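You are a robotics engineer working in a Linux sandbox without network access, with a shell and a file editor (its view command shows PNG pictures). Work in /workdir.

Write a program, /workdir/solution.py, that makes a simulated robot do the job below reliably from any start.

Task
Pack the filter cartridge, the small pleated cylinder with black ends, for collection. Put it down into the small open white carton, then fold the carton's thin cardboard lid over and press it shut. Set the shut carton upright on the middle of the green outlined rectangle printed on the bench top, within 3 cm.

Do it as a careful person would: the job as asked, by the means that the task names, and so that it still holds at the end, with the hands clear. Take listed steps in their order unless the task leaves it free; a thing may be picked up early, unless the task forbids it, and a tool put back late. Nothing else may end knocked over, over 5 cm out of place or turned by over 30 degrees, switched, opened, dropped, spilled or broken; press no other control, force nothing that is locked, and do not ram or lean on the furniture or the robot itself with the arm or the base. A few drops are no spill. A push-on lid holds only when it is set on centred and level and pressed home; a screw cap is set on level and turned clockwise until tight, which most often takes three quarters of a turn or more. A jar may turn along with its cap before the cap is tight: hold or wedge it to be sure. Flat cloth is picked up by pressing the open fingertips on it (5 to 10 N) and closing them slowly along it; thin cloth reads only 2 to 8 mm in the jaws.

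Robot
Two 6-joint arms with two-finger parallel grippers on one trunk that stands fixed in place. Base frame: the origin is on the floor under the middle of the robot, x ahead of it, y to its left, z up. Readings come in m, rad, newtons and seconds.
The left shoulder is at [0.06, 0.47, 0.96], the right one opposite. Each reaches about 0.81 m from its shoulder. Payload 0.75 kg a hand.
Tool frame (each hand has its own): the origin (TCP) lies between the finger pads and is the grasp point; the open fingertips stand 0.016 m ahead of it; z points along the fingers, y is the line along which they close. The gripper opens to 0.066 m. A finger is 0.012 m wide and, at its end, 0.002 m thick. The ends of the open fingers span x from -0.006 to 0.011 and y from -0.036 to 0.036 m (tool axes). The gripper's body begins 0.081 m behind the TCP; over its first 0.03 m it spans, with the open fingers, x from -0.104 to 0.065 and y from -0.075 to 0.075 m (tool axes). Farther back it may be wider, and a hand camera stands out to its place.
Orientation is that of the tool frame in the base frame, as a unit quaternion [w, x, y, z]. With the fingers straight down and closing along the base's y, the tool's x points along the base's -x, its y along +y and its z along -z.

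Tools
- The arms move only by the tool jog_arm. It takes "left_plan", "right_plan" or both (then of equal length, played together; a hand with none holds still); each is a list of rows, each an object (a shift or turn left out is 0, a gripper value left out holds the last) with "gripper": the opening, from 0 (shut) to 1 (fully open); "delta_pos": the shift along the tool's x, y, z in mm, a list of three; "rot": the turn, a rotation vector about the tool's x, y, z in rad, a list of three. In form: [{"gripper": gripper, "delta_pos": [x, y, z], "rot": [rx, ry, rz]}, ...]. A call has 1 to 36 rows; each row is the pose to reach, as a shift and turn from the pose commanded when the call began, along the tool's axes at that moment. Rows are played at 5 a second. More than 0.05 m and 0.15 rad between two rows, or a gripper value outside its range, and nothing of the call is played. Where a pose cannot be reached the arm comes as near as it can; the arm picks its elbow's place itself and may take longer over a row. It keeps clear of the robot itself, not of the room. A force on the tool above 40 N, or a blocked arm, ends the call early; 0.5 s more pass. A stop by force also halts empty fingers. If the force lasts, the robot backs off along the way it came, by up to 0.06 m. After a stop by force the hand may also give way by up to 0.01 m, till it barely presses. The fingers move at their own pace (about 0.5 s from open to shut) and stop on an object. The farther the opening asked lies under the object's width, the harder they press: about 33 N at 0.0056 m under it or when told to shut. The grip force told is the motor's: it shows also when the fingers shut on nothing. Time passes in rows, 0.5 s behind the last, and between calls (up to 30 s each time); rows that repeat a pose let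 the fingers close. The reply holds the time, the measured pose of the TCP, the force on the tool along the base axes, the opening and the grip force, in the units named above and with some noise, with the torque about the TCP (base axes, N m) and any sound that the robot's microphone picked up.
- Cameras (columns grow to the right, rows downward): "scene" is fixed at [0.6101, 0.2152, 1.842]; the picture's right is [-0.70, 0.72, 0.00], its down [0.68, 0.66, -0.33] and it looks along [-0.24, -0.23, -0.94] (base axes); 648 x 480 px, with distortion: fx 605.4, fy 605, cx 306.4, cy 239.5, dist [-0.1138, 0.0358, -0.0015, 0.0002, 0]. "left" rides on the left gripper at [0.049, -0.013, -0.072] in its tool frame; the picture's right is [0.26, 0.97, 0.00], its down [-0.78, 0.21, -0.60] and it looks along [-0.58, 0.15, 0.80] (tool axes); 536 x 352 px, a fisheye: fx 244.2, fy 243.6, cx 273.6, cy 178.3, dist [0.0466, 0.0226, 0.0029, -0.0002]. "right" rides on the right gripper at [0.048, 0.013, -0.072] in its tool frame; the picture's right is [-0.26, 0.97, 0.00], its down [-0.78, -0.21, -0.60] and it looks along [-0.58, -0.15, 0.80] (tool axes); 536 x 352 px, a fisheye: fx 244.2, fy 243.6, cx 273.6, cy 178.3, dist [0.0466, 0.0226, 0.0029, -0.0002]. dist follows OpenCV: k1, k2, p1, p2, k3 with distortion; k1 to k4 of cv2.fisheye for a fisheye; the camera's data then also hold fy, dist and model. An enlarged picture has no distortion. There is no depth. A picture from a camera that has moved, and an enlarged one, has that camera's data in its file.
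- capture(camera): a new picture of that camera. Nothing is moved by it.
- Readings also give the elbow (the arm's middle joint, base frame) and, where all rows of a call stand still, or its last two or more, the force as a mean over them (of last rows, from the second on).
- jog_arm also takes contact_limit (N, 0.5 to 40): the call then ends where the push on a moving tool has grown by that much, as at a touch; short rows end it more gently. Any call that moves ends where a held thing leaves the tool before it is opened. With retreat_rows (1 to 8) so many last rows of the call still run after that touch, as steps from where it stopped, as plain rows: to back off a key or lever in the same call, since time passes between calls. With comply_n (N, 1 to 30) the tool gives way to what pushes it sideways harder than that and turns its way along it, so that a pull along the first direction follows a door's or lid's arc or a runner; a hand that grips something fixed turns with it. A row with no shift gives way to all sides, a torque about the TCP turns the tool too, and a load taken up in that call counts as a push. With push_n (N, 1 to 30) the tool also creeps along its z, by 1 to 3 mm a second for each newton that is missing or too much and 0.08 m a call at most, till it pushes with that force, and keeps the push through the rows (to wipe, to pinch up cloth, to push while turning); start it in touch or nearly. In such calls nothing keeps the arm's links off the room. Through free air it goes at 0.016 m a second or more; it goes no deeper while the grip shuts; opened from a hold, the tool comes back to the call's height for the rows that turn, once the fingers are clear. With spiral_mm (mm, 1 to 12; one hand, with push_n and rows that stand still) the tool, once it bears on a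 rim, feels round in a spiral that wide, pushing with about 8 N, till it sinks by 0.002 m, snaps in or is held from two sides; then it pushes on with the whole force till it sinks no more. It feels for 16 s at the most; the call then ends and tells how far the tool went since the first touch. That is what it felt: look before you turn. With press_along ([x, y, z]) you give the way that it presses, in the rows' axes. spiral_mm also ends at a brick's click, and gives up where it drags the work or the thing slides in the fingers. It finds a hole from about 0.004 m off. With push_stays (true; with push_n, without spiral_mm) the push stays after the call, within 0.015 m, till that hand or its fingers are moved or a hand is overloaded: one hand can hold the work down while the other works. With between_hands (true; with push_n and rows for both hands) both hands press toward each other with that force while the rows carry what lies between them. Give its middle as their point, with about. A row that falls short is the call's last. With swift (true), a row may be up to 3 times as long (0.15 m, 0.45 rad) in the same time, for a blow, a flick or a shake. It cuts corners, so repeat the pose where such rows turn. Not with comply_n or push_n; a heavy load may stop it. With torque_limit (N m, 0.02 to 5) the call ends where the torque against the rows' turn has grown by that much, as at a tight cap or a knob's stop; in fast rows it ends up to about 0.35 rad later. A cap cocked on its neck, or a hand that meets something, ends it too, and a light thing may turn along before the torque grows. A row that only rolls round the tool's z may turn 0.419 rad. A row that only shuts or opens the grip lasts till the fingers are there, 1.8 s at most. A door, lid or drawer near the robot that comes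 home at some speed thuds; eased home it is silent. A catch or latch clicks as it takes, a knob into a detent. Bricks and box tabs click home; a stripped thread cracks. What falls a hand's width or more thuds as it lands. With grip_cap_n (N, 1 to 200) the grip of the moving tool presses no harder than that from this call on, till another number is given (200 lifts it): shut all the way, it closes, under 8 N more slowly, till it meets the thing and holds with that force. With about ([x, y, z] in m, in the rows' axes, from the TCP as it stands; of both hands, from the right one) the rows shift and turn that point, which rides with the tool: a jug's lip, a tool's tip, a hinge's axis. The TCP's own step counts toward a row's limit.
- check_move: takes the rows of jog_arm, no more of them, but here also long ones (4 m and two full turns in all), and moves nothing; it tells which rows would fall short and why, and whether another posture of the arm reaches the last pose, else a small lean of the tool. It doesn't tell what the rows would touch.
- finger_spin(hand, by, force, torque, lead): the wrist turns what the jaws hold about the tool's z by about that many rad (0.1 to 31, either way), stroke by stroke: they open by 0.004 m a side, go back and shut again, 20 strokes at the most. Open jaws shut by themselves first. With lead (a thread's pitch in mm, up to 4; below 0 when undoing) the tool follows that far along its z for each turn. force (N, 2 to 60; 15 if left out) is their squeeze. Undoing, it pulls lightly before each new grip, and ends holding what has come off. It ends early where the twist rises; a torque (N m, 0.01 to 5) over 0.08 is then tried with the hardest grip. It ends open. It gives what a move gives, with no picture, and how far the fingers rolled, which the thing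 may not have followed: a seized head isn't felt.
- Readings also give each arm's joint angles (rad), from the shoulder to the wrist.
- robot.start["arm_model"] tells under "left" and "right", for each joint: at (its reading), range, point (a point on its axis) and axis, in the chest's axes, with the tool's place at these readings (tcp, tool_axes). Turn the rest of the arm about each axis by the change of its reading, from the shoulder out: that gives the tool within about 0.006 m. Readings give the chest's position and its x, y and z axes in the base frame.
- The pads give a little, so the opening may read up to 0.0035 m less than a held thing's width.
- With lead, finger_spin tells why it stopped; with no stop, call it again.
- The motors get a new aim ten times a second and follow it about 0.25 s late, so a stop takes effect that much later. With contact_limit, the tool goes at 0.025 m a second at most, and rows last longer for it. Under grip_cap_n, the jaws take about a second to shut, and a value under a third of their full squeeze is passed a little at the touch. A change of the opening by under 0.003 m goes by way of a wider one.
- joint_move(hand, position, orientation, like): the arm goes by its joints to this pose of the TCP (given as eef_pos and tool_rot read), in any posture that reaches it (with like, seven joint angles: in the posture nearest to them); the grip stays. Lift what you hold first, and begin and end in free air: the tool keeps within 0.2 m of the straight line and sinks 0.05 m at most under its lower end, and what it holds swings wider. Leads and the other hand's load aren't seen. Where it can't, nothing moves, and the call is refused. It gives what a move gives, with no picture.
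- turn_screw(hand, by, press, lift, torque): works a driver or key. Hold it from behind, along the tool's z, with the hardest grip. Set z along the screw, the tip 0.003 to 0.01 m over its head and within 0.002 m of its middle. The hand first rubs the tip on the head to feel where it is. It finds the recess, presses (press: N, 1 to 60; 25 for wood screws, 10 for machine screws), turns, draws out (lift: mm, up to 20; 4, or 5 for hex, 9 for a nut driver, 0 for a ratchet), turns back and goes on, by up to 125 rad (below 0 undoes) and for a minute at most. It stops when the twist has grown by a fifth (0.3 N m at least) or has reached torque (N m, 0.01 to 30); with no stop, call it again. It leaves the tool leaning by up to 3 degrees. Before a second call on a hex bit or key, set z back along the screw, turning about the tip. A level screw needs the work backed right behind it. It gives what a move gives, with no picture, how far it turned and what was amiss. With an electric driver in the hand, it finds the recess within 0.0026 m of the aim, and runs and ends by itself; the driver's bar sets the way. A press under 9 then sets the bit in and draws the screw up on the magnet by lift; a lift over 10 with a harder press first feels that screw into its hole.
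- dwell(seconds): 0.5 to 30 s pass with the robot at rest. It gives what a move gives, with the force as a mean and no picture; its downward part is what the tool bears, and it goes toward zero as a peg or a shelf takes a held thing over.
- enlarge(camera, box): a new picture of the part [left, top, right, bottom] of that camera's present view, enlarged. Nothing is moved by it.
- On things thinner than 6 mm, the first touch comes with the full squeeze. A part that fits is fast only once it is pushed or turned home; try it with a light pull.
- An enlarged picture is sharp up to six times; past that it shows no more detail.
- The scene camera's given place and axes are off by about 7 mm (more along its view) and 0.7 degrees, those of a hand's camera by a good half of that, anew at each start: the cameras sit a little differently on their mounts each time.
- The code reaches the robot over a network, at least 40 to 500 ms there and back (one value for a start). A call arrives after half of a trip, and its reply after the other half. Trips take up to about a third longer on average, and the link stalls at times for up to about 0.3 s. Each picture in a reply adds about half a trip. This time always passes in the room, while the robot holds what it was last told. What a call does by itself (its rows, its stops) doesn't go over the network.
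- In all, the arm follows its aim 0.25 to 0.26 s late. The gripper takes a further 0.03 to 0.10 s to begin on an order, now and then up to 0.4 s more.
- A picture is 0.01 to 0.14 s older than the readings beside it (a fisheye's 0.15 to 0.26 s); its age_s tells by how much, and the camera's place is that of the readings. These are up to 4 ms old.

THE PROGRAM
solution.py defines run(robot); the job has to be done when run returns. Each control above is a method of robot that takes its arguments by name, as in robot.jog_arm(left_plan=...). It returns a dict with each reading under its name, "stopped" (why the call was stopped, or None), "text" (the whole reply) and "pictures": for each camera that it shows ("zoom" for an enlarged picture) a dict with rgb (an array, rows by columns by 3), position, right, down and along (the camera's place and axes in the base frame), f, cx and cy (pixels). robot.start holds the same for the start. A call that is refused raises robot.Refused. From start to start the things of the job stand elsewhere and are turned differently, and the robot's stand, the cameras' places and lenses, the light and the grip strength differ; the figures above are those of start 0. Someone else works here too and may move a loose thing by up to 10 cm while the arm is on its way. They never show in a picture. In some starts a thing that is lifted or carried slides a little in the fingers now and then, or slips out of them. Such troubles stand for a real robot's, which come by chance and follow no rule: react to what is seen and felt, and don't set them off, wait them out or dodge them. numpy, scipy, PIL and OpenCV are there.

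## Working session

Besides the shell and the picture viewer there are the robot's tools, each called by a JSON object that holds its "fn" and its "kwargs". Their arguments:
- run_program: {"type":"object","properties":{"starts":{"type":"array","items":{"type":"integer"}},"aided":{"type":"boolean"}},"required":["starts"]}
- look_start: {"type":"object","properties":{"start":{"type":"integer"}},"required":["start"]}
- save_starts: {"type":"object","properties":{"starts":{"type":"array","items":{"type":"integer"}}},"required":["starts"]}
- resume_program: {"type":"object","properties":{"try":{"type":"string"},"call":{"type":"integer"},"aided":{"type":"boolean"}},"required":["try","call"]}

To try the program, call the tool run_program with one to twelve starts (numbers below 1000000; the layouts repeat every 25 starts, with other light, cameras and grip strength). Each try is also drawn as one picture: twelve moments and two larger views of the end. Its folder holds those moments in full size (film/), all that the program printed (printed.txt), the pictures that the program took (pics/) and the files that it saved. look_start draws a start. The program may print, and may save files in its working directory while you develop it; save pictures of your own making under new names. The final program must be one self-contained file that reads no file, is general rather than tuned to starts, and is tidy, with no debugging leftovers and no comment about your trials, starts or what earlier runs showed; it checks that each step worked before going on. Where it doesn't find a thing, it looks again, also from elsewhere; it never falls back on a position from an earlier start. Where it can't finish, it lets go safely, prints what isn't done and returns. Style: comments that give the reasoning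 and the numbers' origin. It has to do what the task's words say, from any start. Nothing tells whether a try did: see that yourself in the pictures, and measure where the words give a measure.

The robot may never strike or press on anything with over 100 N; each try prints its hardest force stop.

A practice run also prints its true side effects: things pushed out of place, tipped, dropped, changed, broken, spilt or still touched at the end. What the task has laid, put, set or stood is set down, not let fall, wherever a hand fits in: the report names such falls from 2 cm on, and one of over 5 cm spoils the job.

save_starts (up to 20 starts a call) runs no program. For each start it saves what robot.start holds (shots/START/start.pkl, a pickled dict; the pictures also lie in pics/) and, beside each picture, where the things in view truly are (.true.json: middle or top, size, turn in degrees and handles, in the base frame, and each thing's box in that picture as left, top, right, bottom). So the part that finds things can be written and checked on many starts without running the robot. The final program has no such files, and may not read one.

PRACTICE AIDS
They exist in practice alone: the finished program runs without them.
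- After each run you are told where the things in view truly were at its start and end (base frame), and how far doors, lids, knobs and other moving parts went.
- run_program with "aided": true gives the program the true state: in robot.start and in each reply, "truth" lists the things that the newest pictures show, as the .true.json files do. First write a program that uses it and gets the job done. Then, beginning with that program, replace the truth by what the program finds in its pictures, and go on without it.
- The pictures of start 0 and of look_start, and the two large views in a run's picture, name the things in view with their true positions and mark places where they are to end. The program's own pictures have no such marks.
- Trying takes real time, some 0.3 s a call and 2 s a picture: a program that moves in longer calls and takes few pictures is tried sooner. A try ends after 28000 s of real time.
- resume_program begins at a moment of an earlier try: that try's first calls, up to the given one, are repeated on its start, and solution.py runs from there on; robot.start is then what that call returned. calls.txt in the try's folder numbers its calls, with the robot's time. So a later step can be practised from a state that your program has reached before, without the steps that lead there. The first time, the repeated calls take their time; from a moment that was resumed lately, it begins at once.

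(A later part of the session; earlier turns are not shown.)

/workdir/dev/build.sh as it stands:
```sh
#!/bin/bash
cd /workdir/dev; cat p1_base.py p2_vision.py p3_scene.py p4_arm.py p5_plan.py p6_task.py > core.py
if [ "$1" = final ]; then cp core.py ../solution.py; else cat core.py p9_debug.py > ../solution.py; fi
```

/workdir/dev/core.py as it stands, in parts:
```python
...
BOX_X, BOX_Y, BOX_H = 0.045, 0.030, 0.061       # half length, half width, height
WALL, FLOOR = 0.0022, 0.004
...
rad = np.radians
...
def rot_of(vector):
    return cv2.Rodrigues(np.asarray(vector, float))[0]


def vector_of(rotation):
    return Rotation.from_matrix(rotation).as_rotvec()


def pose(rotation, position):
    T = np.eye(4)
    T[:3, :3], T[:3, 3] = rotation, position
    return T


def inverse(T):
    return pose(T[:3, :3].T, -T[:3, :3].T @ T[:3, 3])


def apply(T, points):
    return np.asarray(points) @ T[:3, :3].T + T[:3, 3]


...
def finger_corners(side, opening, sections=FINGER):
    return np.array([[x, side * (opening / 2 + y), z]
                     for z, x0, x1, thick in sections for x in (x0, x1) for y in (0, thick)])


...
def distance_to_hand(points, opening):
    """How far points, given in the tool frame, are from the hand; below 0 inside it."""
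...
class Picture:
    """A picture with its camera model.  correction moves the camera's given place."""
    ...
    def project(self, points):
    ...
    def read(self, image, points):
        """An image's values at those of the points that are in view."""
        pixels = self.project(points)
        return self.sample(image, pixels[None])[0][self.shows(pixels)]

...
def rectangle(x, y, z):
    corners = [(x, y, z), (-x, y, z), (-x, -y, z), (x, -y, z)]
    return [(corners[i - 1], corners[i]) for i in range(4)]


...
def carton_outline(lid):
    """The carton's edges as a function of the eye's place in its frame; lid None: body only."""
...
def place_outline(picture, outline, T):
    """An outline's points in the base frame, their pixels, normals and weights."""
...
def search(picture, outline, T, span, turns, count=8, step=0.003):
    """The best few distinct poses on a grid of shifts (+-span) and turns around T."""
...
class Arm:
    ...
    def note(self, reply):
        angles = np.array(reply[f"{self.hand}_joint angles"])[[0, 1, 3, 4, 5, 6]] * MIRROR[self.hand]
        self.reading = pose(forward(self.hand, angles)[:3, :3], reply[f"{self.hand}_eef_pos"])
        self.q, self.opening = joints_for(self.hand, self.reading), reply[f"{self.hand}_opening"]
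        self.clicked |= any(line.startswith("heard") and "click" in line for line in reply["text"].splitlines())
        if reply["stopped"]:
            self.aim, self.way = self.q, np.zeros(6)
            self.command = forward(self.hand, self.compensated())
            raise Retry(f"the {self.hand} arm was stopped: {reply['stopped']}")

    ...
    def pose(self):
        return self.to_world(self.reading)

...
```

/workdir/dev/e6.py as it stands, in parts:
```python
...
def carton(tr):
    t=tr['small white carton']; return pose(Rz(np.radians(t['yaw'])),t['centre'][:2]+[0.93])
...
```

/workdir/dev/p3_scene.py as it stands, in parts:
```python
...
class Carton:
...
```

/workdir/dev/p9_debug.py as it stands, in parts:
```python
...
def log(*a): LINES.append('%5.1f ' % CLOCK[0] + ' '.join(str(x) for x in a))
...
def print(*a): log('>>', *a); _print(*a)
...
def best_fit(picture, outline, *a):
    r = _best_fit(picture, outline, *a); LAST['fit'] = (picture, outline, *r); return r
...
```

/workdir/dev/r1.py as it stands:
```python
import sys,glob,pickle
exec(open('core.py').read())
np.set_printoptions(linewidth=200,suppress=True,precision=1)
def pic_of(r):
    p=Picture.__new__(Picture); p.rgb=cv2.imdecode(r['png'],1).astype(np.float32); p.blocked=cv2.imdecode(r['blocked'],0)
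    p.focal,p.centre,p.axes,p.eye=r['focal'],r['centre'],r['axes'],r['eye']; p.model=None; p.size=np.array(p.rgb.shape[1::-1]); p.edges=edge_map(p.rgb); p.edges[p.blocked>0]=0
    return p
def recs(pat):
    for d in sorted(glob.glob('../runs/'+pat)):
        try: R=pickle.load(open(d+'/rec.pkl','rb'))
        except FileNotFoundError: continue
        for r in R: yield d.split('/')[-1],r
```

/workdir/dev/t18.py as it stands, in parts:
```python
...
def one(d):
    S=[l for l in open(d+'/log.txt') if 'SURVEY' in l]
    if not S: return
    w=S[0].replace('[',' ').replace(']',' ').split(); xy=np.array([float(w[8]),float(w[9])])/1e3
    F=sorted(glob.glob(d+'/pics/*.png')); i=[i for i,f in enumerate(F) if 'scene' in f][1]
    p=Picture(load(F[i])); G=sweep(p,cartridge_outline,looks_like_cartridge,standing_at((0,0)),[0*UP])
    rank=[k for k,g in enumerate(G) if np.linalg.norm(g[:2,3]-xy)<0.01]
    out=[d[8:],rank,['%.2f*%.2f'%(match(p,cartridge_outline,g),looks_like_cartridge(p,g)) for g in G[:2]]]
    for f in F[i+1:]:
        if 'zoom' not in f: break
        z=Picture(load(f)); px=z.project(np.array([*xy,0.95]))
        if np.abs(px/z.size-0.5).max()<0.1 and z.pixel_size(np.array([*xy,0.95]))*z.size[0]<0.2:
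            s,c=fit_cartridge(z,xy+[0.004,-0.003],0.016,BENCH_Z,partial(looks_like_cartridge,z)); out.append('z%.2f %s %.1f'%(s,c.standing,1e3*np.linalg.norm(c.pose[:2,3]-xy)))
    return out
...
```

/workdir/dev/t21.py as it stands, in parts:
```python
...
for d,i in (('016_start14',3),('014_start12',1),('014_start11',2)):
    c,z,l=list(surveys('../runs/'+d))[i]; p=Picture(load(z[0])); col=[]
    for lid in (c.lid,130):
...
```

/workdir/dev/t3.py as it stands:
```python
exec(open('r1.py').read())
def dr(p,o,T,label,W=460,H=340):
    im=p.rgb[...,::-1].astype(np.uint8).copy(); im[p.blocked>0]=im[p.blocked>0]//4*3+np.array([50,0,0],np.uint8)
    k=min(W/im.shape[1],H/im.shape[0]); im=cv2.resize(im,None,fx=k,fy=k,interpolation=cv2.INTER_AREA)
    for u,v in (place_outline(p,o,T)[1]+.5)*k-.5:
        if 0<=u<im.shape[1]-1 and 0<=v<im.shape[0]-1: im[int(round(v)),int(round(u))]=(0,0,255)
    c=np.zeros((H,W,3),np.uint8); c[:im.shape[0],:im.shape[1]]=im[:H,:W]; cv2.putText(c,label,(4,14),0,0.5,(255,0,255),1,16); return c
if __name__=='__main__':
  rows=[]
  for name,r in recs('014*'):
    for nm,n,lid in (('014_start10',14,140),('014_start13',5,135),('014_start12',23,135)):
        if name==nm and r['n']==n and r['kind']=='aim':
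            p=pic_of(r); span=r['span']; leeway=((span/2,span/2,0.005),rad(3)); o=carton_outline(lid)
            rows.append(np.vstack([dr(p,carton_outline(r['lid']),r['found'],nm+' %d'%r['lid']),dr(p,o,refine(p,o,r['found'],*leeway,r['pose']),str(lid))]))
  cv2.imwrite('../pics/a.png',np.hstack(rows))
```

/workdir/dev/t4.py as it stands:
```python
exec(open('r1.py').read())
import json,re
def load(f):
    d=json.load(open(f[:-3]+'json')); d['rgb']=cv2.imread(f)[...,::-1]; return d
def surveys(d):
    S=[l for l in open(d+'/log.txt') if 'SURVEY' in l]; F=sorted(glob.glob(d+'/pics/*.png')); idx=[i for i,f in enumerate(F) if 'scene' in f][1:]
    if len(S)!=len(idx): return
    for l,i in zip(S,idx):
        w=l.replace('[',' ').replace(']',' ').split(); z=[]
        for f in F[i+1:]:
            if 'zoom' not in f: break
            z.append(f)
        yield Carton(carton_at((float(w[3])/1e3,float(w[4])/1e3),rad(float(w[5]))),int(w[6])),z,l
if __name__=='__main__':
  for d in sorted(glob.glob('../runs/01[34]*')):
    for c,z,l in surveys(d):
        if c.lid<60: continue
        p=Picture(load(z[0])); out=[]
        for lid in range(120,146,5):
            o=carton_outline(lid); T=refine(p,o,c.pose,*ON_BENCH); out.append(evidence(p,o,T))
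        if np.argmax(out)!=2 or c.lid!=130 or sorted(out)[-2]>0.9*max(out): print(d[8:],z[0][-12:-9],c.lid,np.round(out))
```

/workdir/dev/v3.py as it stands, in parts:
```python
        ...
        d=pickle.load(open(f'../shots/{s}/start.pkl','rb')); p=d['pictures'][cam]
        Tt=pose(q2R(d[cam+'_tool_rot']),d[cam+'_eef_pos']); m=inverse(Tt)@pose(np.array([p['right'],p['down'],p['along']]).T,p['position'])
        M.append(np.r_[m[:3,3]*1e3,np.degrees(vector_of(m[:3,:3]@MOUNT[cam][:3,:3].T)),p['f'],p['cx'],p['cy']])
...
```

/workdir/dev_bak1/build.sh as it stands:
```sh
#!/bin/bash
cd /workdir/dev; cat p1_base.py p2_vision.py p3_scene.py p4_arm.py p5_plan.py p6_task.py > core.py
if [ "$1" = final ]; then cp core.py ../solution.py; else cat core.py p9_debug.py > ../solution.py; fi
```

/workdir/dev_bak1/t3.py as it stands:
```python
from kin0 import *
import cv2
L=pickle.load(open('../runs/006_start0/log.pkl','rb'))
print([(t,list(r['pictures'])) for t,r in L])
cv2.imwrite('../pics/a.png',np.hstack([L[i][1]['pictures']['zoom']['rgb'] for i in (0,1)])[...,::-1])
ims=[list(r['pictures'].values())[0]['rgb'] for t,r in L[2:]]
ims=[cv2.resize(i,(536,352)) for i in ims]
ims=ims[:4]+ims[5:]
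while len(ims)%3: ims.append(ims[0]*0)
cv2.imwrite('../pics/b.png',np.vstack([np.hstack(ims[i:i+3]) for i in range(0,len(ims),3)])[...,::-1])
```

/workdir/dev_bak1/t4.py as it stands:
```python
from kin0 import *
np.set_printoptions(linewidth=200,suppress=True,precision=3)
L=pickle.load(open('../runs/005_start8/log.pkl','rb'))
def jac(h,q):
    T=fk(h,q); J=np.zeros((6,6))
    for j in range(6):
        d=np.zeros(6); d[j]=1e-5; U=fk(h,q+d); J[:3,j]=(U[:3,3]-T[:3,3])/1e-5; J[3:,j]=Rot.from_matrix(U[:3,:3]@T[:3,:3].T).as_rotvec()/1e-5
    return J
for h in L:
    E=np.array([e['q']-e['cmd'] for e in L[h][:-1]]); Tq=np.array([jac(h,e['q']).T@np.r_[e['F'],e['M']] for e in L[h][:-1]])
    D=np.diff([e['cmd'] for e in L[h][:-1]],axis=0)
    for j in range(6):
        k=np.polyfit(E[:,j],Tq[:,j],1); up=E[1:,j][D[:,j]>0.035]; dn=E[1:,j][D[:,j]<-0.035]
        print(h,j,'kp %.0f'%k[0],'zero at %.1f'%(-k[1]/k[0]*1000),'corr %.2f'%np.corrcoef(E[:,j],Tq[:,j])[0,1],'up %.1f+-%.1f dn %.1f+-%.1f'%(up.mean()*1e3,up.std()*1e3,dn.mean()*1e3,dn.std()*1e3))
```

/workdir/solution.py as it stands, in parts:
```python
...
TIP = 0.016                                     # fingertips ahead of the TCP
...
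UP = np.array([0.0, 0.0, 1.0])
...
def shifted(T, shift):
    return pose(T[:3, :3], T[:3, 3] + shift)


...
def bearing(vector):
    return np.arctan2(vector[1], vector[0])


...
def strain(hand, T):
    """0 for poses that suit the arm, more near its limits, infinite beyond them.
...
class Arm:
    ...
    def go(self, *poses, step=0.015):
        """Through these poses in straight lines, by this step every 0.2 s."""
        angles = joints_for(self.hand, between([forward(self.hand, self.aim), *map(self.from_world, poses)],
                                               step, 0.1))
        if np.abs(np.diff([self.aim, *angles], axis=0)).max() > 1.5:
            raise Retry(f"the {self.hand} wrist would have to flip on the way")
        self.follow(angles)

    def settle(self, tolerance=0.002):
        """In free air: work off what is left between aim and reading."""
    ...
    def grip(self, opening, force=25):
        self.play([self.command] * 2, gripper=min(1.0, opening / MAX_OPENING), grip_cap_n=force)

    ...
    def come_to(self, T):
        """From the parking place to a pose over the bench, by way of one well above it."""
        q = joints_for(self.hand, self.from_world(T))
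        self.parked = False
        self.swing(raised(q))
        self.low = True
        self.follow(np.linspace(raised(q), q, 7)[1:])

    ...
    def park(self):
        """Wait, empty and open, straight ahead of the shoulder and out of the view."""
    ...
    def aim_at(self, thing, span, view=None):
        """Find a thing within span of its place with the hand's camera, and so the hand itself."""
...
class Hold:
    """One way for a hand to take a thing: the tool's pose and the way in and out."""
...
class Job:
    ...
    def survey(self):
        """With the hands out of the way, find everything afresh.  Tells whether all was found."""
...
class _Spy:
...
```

View /workdir/runs/018_start66/film.png

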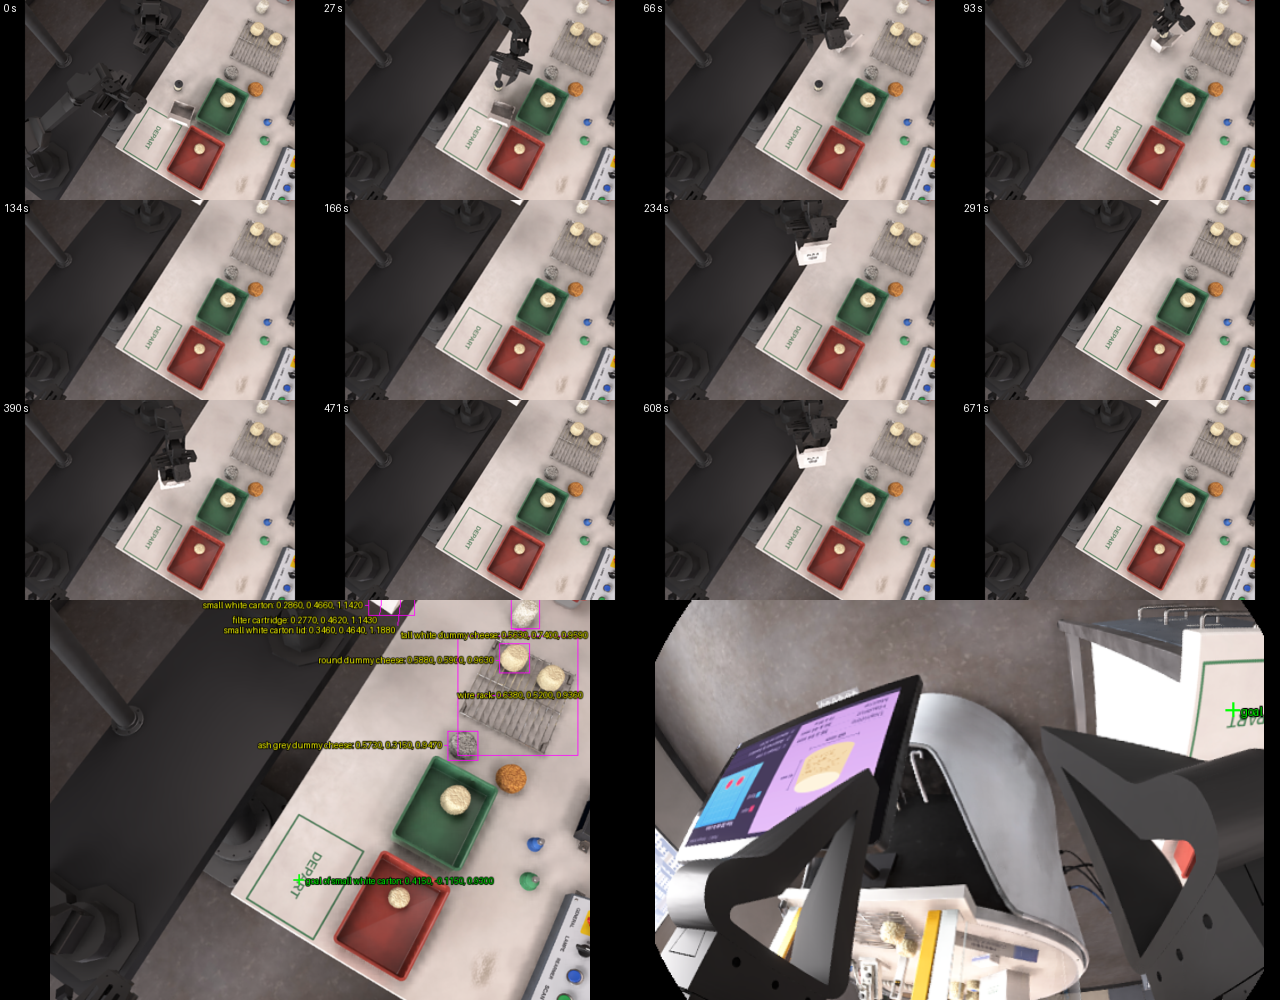

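```bash
cd /workdir/dev; ls ../runs/018_start66/pics/*left.png | tr '\n' ' ' | sed 's/..\/runs\/018_start66\/pics\///g'; for d in ../runs/01[4-8]*; do awk '/Putting/{f=1} f&&/ go /{l=$0} f&&/ grip /{n++; if(n==2){print FILENAME, l; print "      ", $0; exit}}' $d/log.txt; done | tr -d '[]' | sed -e 's/..\/runs\///; s/\/log.txt//; s/  */ /g' | awk 'NR%2==1{printf "%s go err %s %s %s Fz %s |", $1,$10,$11,$12,$16} NR%2==0{print " op",$17, "Fz",$15}'
```

```text
000_left.png 011_left.png 012_left.png 018_left.png 041_left.png 046_left.png 056_left.png 062_left.png 116_left.png 132_left.png 189_left.png 208_left.png 223_left.png 297_left.png 312_left.png 014_start10 go err 0.2 0.8 1.4 Fz 8 | op 43.5 Fz 12
014_start11 go err -0.1 -0.1 0.2 Fz 16 | op 43.5 Fz -2
014_start12 go err 1.2 1.9 2.1 Fz 10 | op 43.5 Fz 4
014_start13 go err 0.3 0.7 -2. Fz 7 | op 43.5 Fz 2
014_start8 go err -1. -2.1 -0.4 Fz 10 | op 43.5 Fz 3
014_start9 go err 0.4 -1. 1.6 Fz 16 | op 43.5 Fz 8
015_start39 go err 0.8 2.5 2.2 Fz 6 | op 43.7 Fz 3
015_start40 go err 0.5 0. 0.7 Fz 16 | op 43.6 Fz -2
015_start41 go err 0.7 -0.8 1.6 Fz 13 | op 43.6 Fz 5
015_start42 go err 2.3 0.5 1. Fz 10 | op 42.0 Fz 3
015_start44 go err 1.6 -0.9 4.5 Fz 16 | op 43.7 Fz -3
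015_start46 go err 1.3 -0.8 -0.5 Fz 7 | op 1.9 Fz 6
015_start47 go err 1.2 1.4 1.5 Fz 10 | op 43.2 Fz 0
015_start48 go err -2.6 -0.6 2.2 Fz 8 | op 43.6 Fz 6
015_start49 go err 3. 0.2 0.6 Fz 12 | op 43.7 Fz 5
016_start14 go err 1.6 0.4 0.6 Fz 13 | op 43.5 Fz 4
016_start17 go err 0.1 -0.3 0.1 Fz 13 | op 44.0 Fz 10
016_start22 go err 2.2 1.2 0.6 Fz 10 | op 43.6 Fz 5
016_start24 go err -0.6 -1.3 0.2 Fz 16 | op 43.7 Fz 7
017_start14 go err 0.6 -0.1 1. Fz 13 | op 43.5 Fz -2
017_start17 go err -0.1 -0.7 0.9 Fz 16 | op 43.6 Fz 6
017_start24 go err 2. -1.4 9.6 Fz 22 | op 43.3 Fz 11
018_start50 go err 0.3 -0.5 2.1 Fz 12 | op 42.8 Fz 10
018_start51 go err 0.7 0.3 1.1 Fz 15 | op 43.7 Fz 6
018_start53 go err -0.5 -0.7 3.7 Fz 16 | op 43.5 Fz 1
018_start55 go err 0.4 -0. 3.4 Fz 13 | op 43.2 Fz 6
018_start57 go err 0.7 0.5 0.9 Fz 17 | op 44.5 Fz 6
018_start65 go err 0.4 1. 0.7 Fz 12 | op 43.5 Fz 0
018_start66 go err 2.5 -1.1 6.9 Fz 20 | op 41.8 Fz 13
018_start68 go err -0.2 -0.8 4.1 Fz 14 | op 43.7 Fz 3
018_start69 go err 2. 0.4 4. Fz 18 | op 43.5 Fz -1
018_start70 go err 0.4 0.9 1.1 Fz 14 | op 43.5 Fz 2
018_start71 go err 0.3 0.1 0.4 Fz 9 | op 43.7 Fz 6
018_start73 go err 1. 0.1 3.7 Fz 5 | op 1.8 Fz 8
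```

View /workdir/pics/a.png

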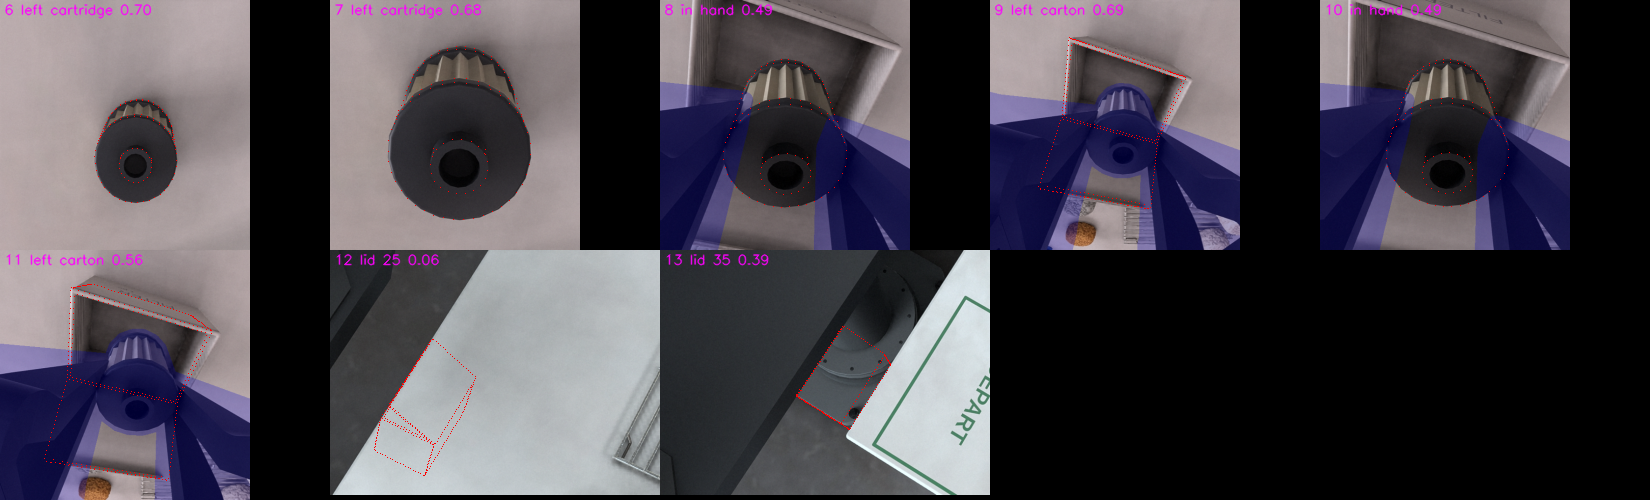

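```bash
cd /workdir/dev; python - <<'E'
import cv2,numpy as np
ims=[cv2.imread('../runs/018_start66/pics/%s_left.png'%n) for n in ('056','062','116','132')]
cv2.imwrite('../pics/a.png',cv2.resize(np.vstack([np.hstack(ims[:2]),np.hstack(ims[2:])]),None,fx=1.4,fy=1.4))
E
sed -n '52,72p' ../runs/018_start66/calls.txt | cut -c1-160; grep -E 'SURVEY|plan' ../runs/018_start66/log.txt | head -8 | cut -c1-200
```

```text
52 95.1 s enlarge
53 96.4 s jog_arm
54 99.5 s jog_arm
55 100.8 s jog_arm
56 103.2 s jog_arm
57 105.1 s jog_arm
58 106.7 s joint_move
59 112.6 s jog_arm
60 112.9 s capture
61 113.4 s enlarge
62 125.2 s enlarge
63 126.6 s enlarge
64 128.1 s enlarge
65 134.0 s enlarge
66 135.5 s enlarge
67 136.9 s enlarge
68 138.3 s enlarge
69 139.8 s enlarge
70 142.2 s jog_arm
71 144.6 s joint_move
72 146.5 s jog_arm
  4.1 SURVEY carton [473.8  48.6] -171 130 cart [405.5 150.6] True packed False shut False mark [421.6 -98.2] 
  4.1 plan cartridge 160 24 0.3s None
  4.1 plan carton 21 707 0.8s ('left', 'w2', 'tilt 30', 'cost 0.3', 'to', array([400., 400.]), '-105', 'n', 31, 'h 16')
 58.3 SURVEY carton [394.9 408.3] -105 130 cart [405.4 150.5] True packed False shut False mark [421.6 -98.2] 
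 58.3 plan cartridge 160 24 3.7s ('left', 'w36', 'tilt 0', 'cost 0.0', 'to', array([394.9, 408.3]), '30', 'n', 22, 'h 16')
142.2 SURVEY carton [ 278.4 -157.1] -90 35 cart [ 278.4 -157.1] True packed True shut False mark [421.6 -98.2] 
142.2 plan carton 2 189 0.1s None
142.2 plan carton 2 1117 0.1s ('right', 'w60', 'tilt 58', 'cost 0.4', 'to', array([420.,  40.]), '-105', 'n', 17, 'h 16')
```

View /workdir/pics/a.png

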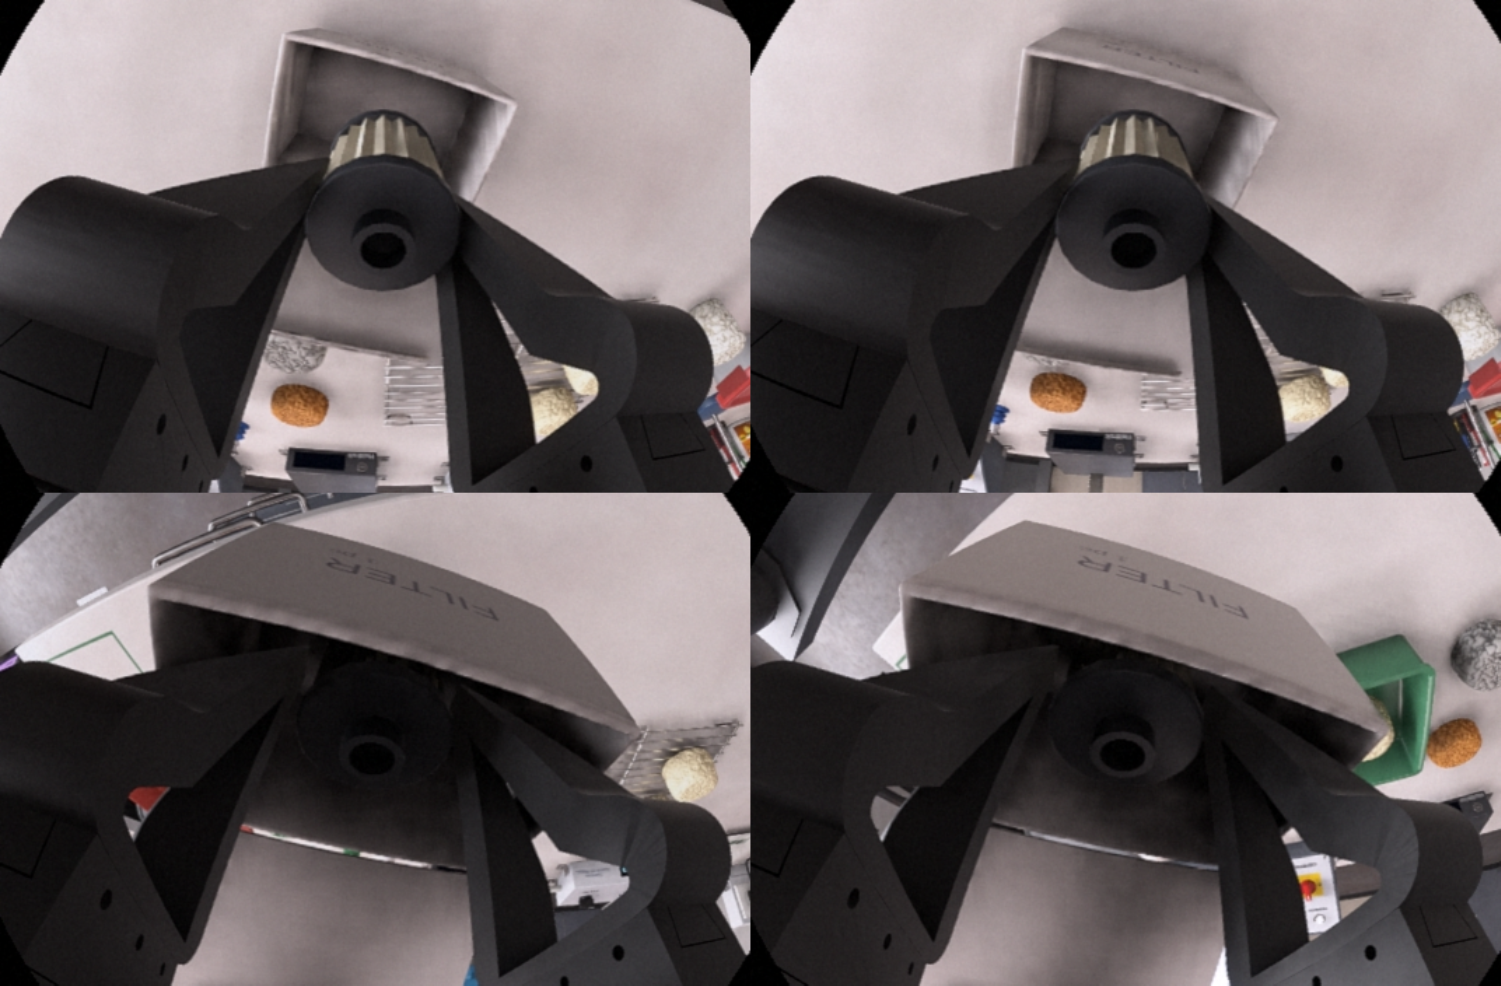

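```bash
cd /workdir/dev; export OMP_NUM_THREADS=1 OPENBLAS_NUM_THREADS=1; grep lens ../runs/018_start66/log.txt; ls ../runs/018_start66/pics | sed -n '60,110p' | grep png | tr '\n' ' '; cat > t22.py <<'E'
exec(open('t4.py').read().split("if __name__")[0])
exec(open('t3.py').read().split("if __name__")[0].split('\n',1)[1])
import pickle
st=pickle.load(open('../shots/16/start.pkl','rb'))
def tool_of(d,hand='left'):
    s=st['pictures'][hand]; w,x,y,z=st[hand+'_tool_rot']; T=pose(Rotation.from_quat([x,y,z,w]).as_matrix(),st[hand+'_eef_pos'])
    C=lambda d: pose(np.array([d['right'],d['down'],d['along']]).T,d['position'])
    return C(d)@inverse(inverse(T)@C(s))
d=load('../runs/018_start66/pics/132_left.png'); T=tool_of(d)
lens=pose(np.eye(3),np.array([float(x) for x in [l for l in open('../runs/018_start66/log.txt') if 'lens left' in l][0].replace('[',' ').replace(']',' ').split()[4:7]])/1e3)
p=Picture(d,lens@inverse(T))   # tool frame
cv2.imwrite('../pics/b.png',cv2.resize((255*(p.rgb[...,::-1]/255)**0.45).astype(np.uint8),None,fx=2.6,fy=2.6,interpolation=cv2.INTER_CUBIC))
print(p.eye)
E
python t22.py
```

```text
 24.4 lens left 0.70 [-2.1  1.1 -2. ]
147.7 lens right 0.63 [ 1.3  3.6 -3.4]
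081_zoom.png 083_zoom.png 084_zoom.png 085_zoom.png 086_zoom.png 092_right.png 093_right.png 094_zoom.png 099_scene.png 100_zoom.png 101_zoom.png 103_zoom.png 104_zoom.png 105_zoom.png 106_zoom.png 108_zoom.png 109_zoom.png 110_zoom.png 111_zoom.png 116_left.png 117_zoom.png 118_zoom.png 119_zoom.png 120_zoom.png 121_zoom.png 123_zoom.png [ 0.  -0.  -0.1]
```

View /workdir/pics/b.png

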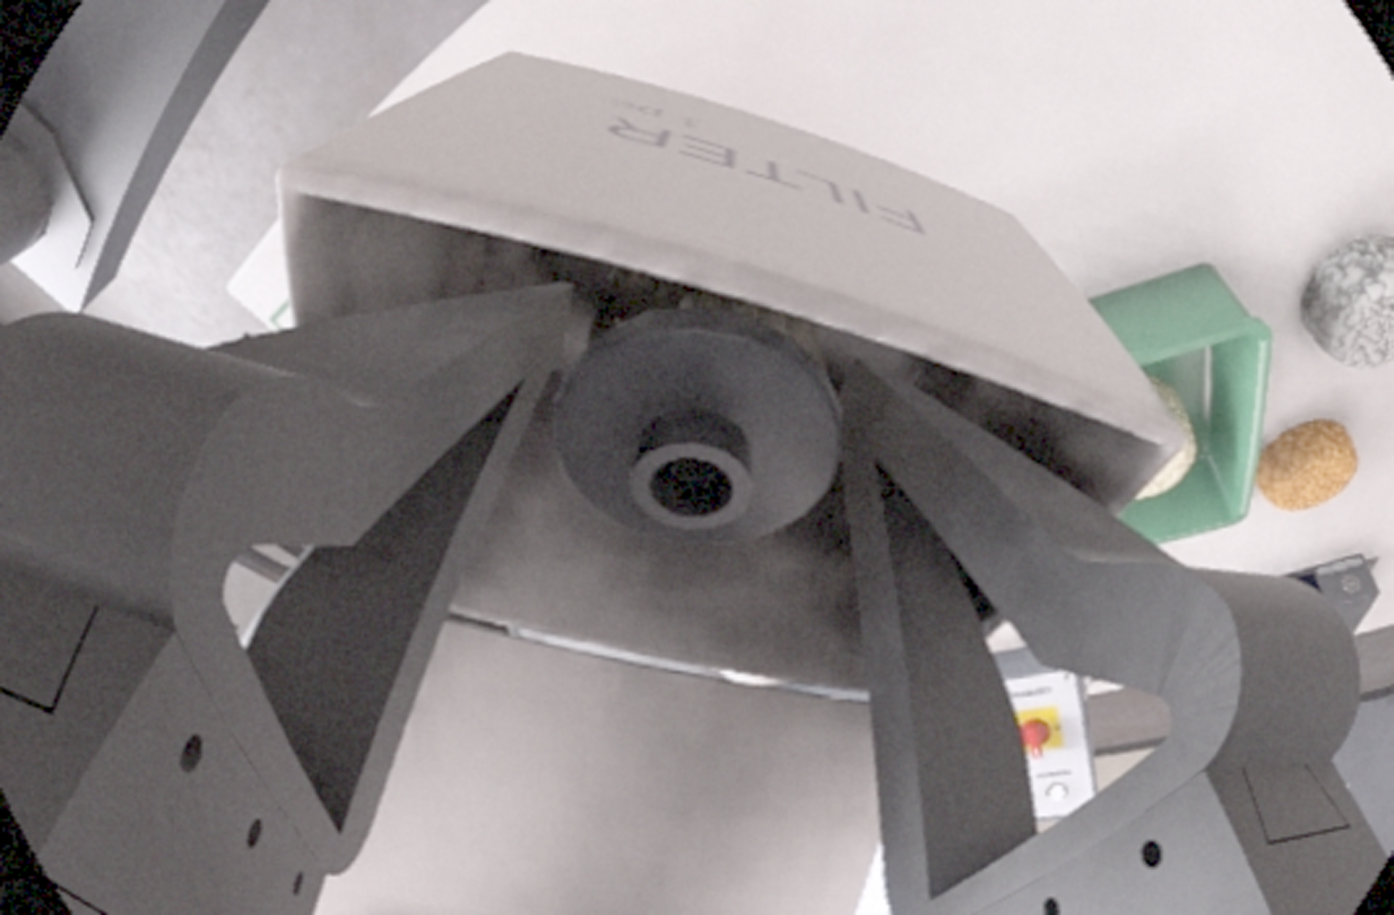

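```bash
cd /workdir/dev; export OMP_NUM_THREADS=1 OPENBLAS_NUM_THREADS=1; cat >> t22.py <<'E'
from scipy.optimize import least_squares
px=(np.array([(281,172),(1185,437),(512,52),(1015,213)])+.5)/2.6-.5
best=None
for s in (1,-1):
    P=np.array([(s*BOX_X,-BOX_Y,BOX_H),(-s*BOX_X,-BOX_Y,BOX_H),(s*BOX_X,-BOX_Y,0),(-s*BOX_X,-BOX_Y,0)])
    R0=np.array([[0,-1,0],[-1,0,0],[0,0,-1.]]).T
    f=lambda v:(p.project(apply(pose(rot_of(v[3:])@R0,v[:3]),P))-px).ravel()
    r=least_squares(f,[0,0,0.047,0,0,0])
    if best is None or r.cost<best.cost: best=r
v=best.x; C=pose(rot_of(v[3:])@R0,v[:3]); print(best.cost,v[:3]*1e3,np.degrees(v[3:]))
print('rim inner corners in tool',apply(C,[c for c,_ in rectangle(BOX_X-WALL,BOX_Y-WALL,BOX_H)])*1e3)
K=Carton(C,135); print('room',distance_to_hand(K.points,0.0432).min())
im=cv2.imread('../pics/b.png')
for u,w in (place_outline(p,carton_outline(135),C)[1]+.5)*2.6: cv2.circle(im,(int(u),int(w)),2,(0,0,255),-1)
for s in (-1,1):
    F=finger_corners(s,0.0432).reshape(-1,4,3)
    for k in range(4): cv2.polylines(im,[((p.project(np.vstack([np.linspace(F[i,k],F[i+1,k],8) for i in range(1,4)]))+.5)*2.6).astype(np.int32)],False,(0,255,0),1)
cv2.imwrite('../pics/b.png',im)
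E
python t22.py
```

```text
[ 0.  -0.  -0.1]
0.03303815136025593 [66.7  2.1 31.6] [ 12.4   2.6 181. ]
rim inner corners in tool [[ 29.8  42.4 -26.2]
 [ 84.8  43.7 -33.8]
 [ 87.1 -41.9 -31.5]
 [ 32.1 -43.1 -23.9]]
room 0.004824573016999734
```

View /workdir/pics/b.png

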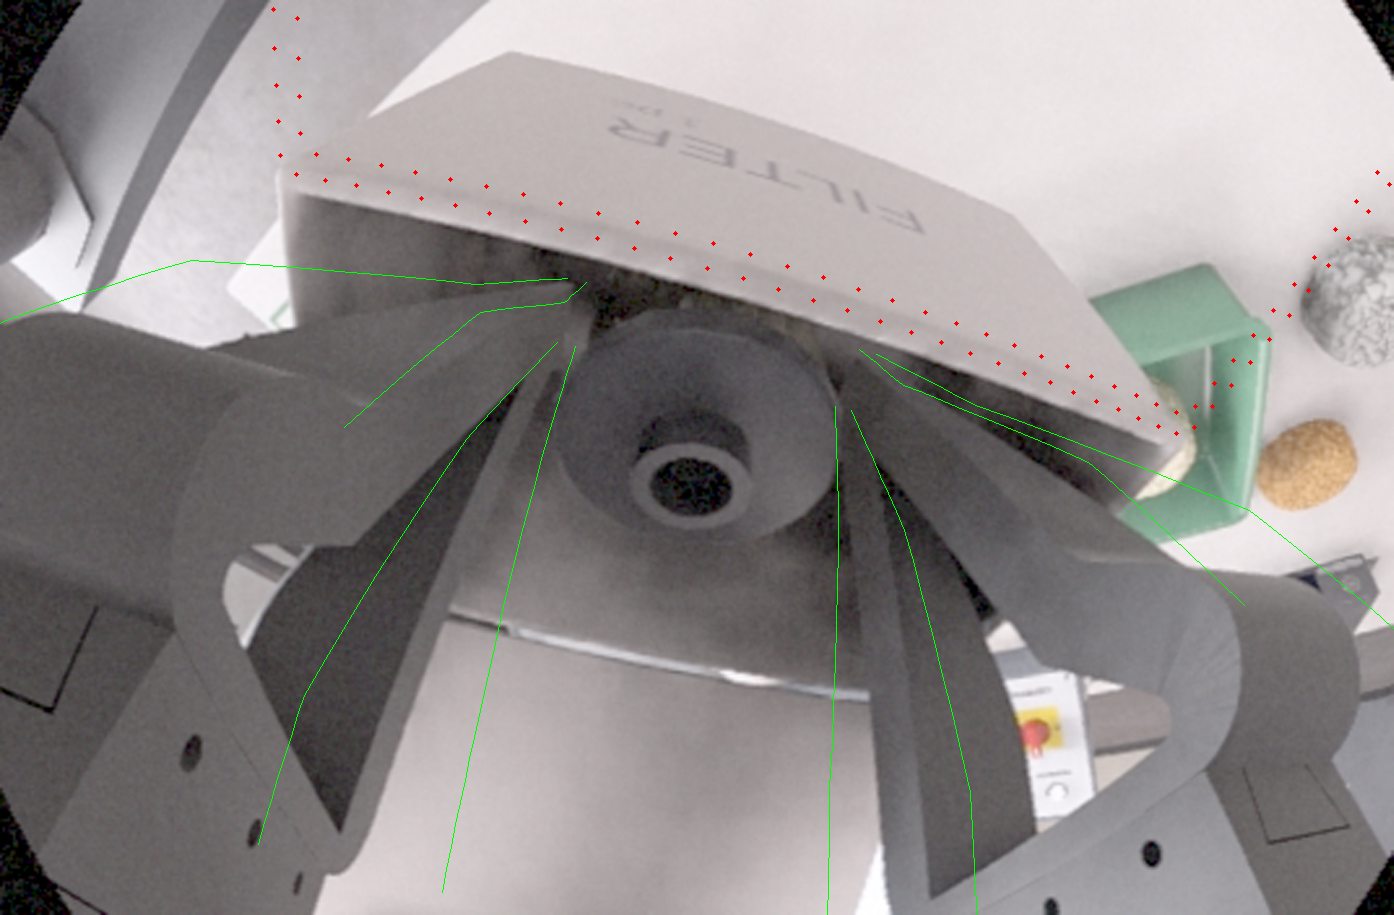

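```bash
cd /workdir/dev; ./build.sh; cat >> ../solution.py <<'E'

def run(robot):
    robot=_Spy(robot); job=Job(robot); job.survey(); arm=job.arms['left']
    for turn,depths in ((np.pi/2,(0.025,0.03,0.035,0.04,0.045)),(0,(0.005,0.01,0.015,0.02,0.025))):
        job.survey(); T=job.carton.pose; yaw=bearing(T[:3,0])
        opts=[Hold('left',yaw+turn+k,0,apply(T,[0,0,BOX_H-0.002]),0.01,0.01,up=0.03) for k in (0,np.pi)]
        h=min(opts,key=lambda h: strain('left',h.pose)+ 0.5*(h.pose[:3,0]@T[:3,1]>0.5))
        arm.come_to(h.look); arm.aim_at(job.carton,0.03); arm.grip(0.012)
        for _ in range(2): arm.go(h.near); arm.settle(); arm.aim_at(job.carton,0.01)
        for d in depths:
            arm.go(shifted(h.pose,(0.002-d)*UP),step=0.005); arm.settle()
            tip=apply(inverse(T),apply(arm.pose,[0,0,TIP])); arm.grip(0.066,10); o=arm.opening
            tip2=apply(inverse(T),apply(arm.pose,[0,0,TIP]))
            inner=2*(BOX_X-WALL) if turn else 2*(BOX_Y-WALL)
            print('depth %.1f %.1f open %.1f thick %.1f'%((BOX_H-tip[2])*1e3,(BOX_H-tip2[2])*1e3,o*1e3,(inner-o)*500))
            arm.grip(0.012)
        arm.go(h.near); arm.park()
E
```

```text
(no output)
```

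{"fn": "run_program", "kwargs": {"starts": [55]}}

```text
start 55: the program ran to its end; ended at 151 s after 82 calls; force stops 0; side effects: none; picture: runs/019_start55/film.png
truly, at the start (base frame, m): filter cartridge middle [0.352, 0.31, 0.955], turned -146.0 degrees; small white carton top [0.339, 0.14, 0.934], turned -30.0 degrees; small white carton lid middle [0.364, 0.183, 1.016], turned to 130.0 degrees (shut 0.0, open 150.0); small white carton middle [0.339, 0.14, 0.96], turned -30.0 degrees; green pick-up mark top [0.415, -0.115, 0.93], turned -90.0 degrees; ash grey dummy cheese middle [0.568, 0.315, 0.947], turned -90.0 degrees; round dummy cheese middle [0.608, 0.185, 0.954], turned -90.0 degrees; round dummy cheese middle [0.583, 0.59, 0.963], turned -90.0 degrees; pass tray middle [0.598, 0.14, 0.955], turned -90.0 degrees; wire rack middle [0.633, 0.52, 0.936], turned -89.0 degrees; flat orange dummy cheese middle [0.698, 0.3, 0.944], turned -90.0 degrees
truly, at the end (base frame, m): filter cartridge middle [0.352, 0.31, 0.955], turned -146.0 degrees; small white carton top [0.341, 0.136, 0.934], turned -31.0 degrees; small white carton lid middle [0.367, 0.18, 1.016], turned to 130.9 degrees (shut 0.0, open 150.0); small white carton middle [0.341, 0.136, 0.96], turned -31.0 degrees; green pick-up mark top [0.415, -0.115, 0.93], turned -90.0 degrees; round dummy cheese middle [0.583, 0.59, 0.963], turned -90.0 degrees; ash grey dummy cheese middle [0.568, 0.315, 0.947], turned -90.0 degrees; wire rack middle [0.633, 0.52, 0.936], turned -89.0 degrees; round dummy cheese middle [0.683, 0.585, 0.962], turned -60.0 degrees
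truly, parts that move: small white carton lid turns from 0 (shut) to 150 (open) degrees: 130 at the start, 130 to 130.9 on the way, 130.9 at the end; top right drawer slides from 0 (shut) to 380 (open) mm: 0 at the start, 0 to 0 on the way, 0 at the end; second right drawer slides from 0 (shut) to 380 (open) mm: 0 at the start, 0 to 0 on the way, 0 at the end
depth 24.4 26.6 open 56.4 thick 14.6
depth 30.8 31.2 open 52.9 thick 16.3
depth 34.6 35.2 open 49.1 thick 18.2
depth 40.0 40.9 open 44.2 thick 20.7
depth 44.8 44.4 open 41.0 thick 22.3
depth 6.1 6.6 open 45.2 thick 5.2
depth 11.3 12.0 open 40.6 thick 7.5
depth 16.3 16.7 open 36.7 thick 9.4
depth 20.9 21.4 open 32.1 thick 11.8
depth 25.7 26.4 open 27.7 thick 13.9
```

```bash
cd /workdir/dev; export OMP_NUM_THREADS=1 OPENBLAS_NUM_THREADS=1; ./build.sh; cat > t23.py <<'E'
exec(open('t3.py').read().split("if __name__")[0])
top=[];bot=[]
for name,r in recs('018_start66'):
    if r['n'] in (8,10,11):
        p=pic_of(r)
        if r['kind']=='hand':
            o=cartridge_outline; T=r['found']; print(r['n'],'in tool',(inverse(r['tool'])@T)[:3,3]*1e3,'grip',inverse(r['grip'])[:3,3]*1e3)
            G=search(p,o,T,(0.009,0.009,0.015),[a*r['tool'][:3,1] for a in rad(np.arange(-24,25,4))],count=20,step=0.001)
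            s,U=best_fit(p,o,G,0.02,rad(15)); print(' free',s,(inverse(r['tool'])@U)[:3,3]*1e3,np.degrees(vector_of(U[:3,:3]@T[:3,:3].T)))
        else:
            o=carton_outline(130); T=r['found']
            G=search(p,o,T,(0.012,0.012,0.02),[0*UP],count=20,step=0.001)
            s,U=best_fit(p,o,G,0.02,rad(8)); print(r['n'],r['score'],' free',s,(U-T)[:3,3]*1e3,np.degrees(vector_of(U[:3,:3]@T[:3,:3].T)))
        top.append(dr(p,o,T,'%d used'%r['n'],520,460)); bot.append(dr(p,o,U,'free %.2f'%s,520,460))
cv2.imwrite('../pics/a.png',np.vstack([np.hstack(top),np.hstack(bot)]))
E
python t23.py
```

```text
8 in tool [ 2.9 -0.5 14.6] grip [ 2.8 -0.6 15.3]
 free 0.4659647516025676 [ 2.9 -0.5 14.6] [0.  0.1 4.6]
10 in tool [ 3.2 -0.2 14.9] grip [ 2.8 -0.6 15.3]
 free 0.48959882549628936 [ 3.1 -0.3 14.9] [-0.   0.2  5.4]
11 0.5631682863757851  free 0.5729917613771998 [1.2 5.1 0.2] [-0.2  0.2 -0.1]
```

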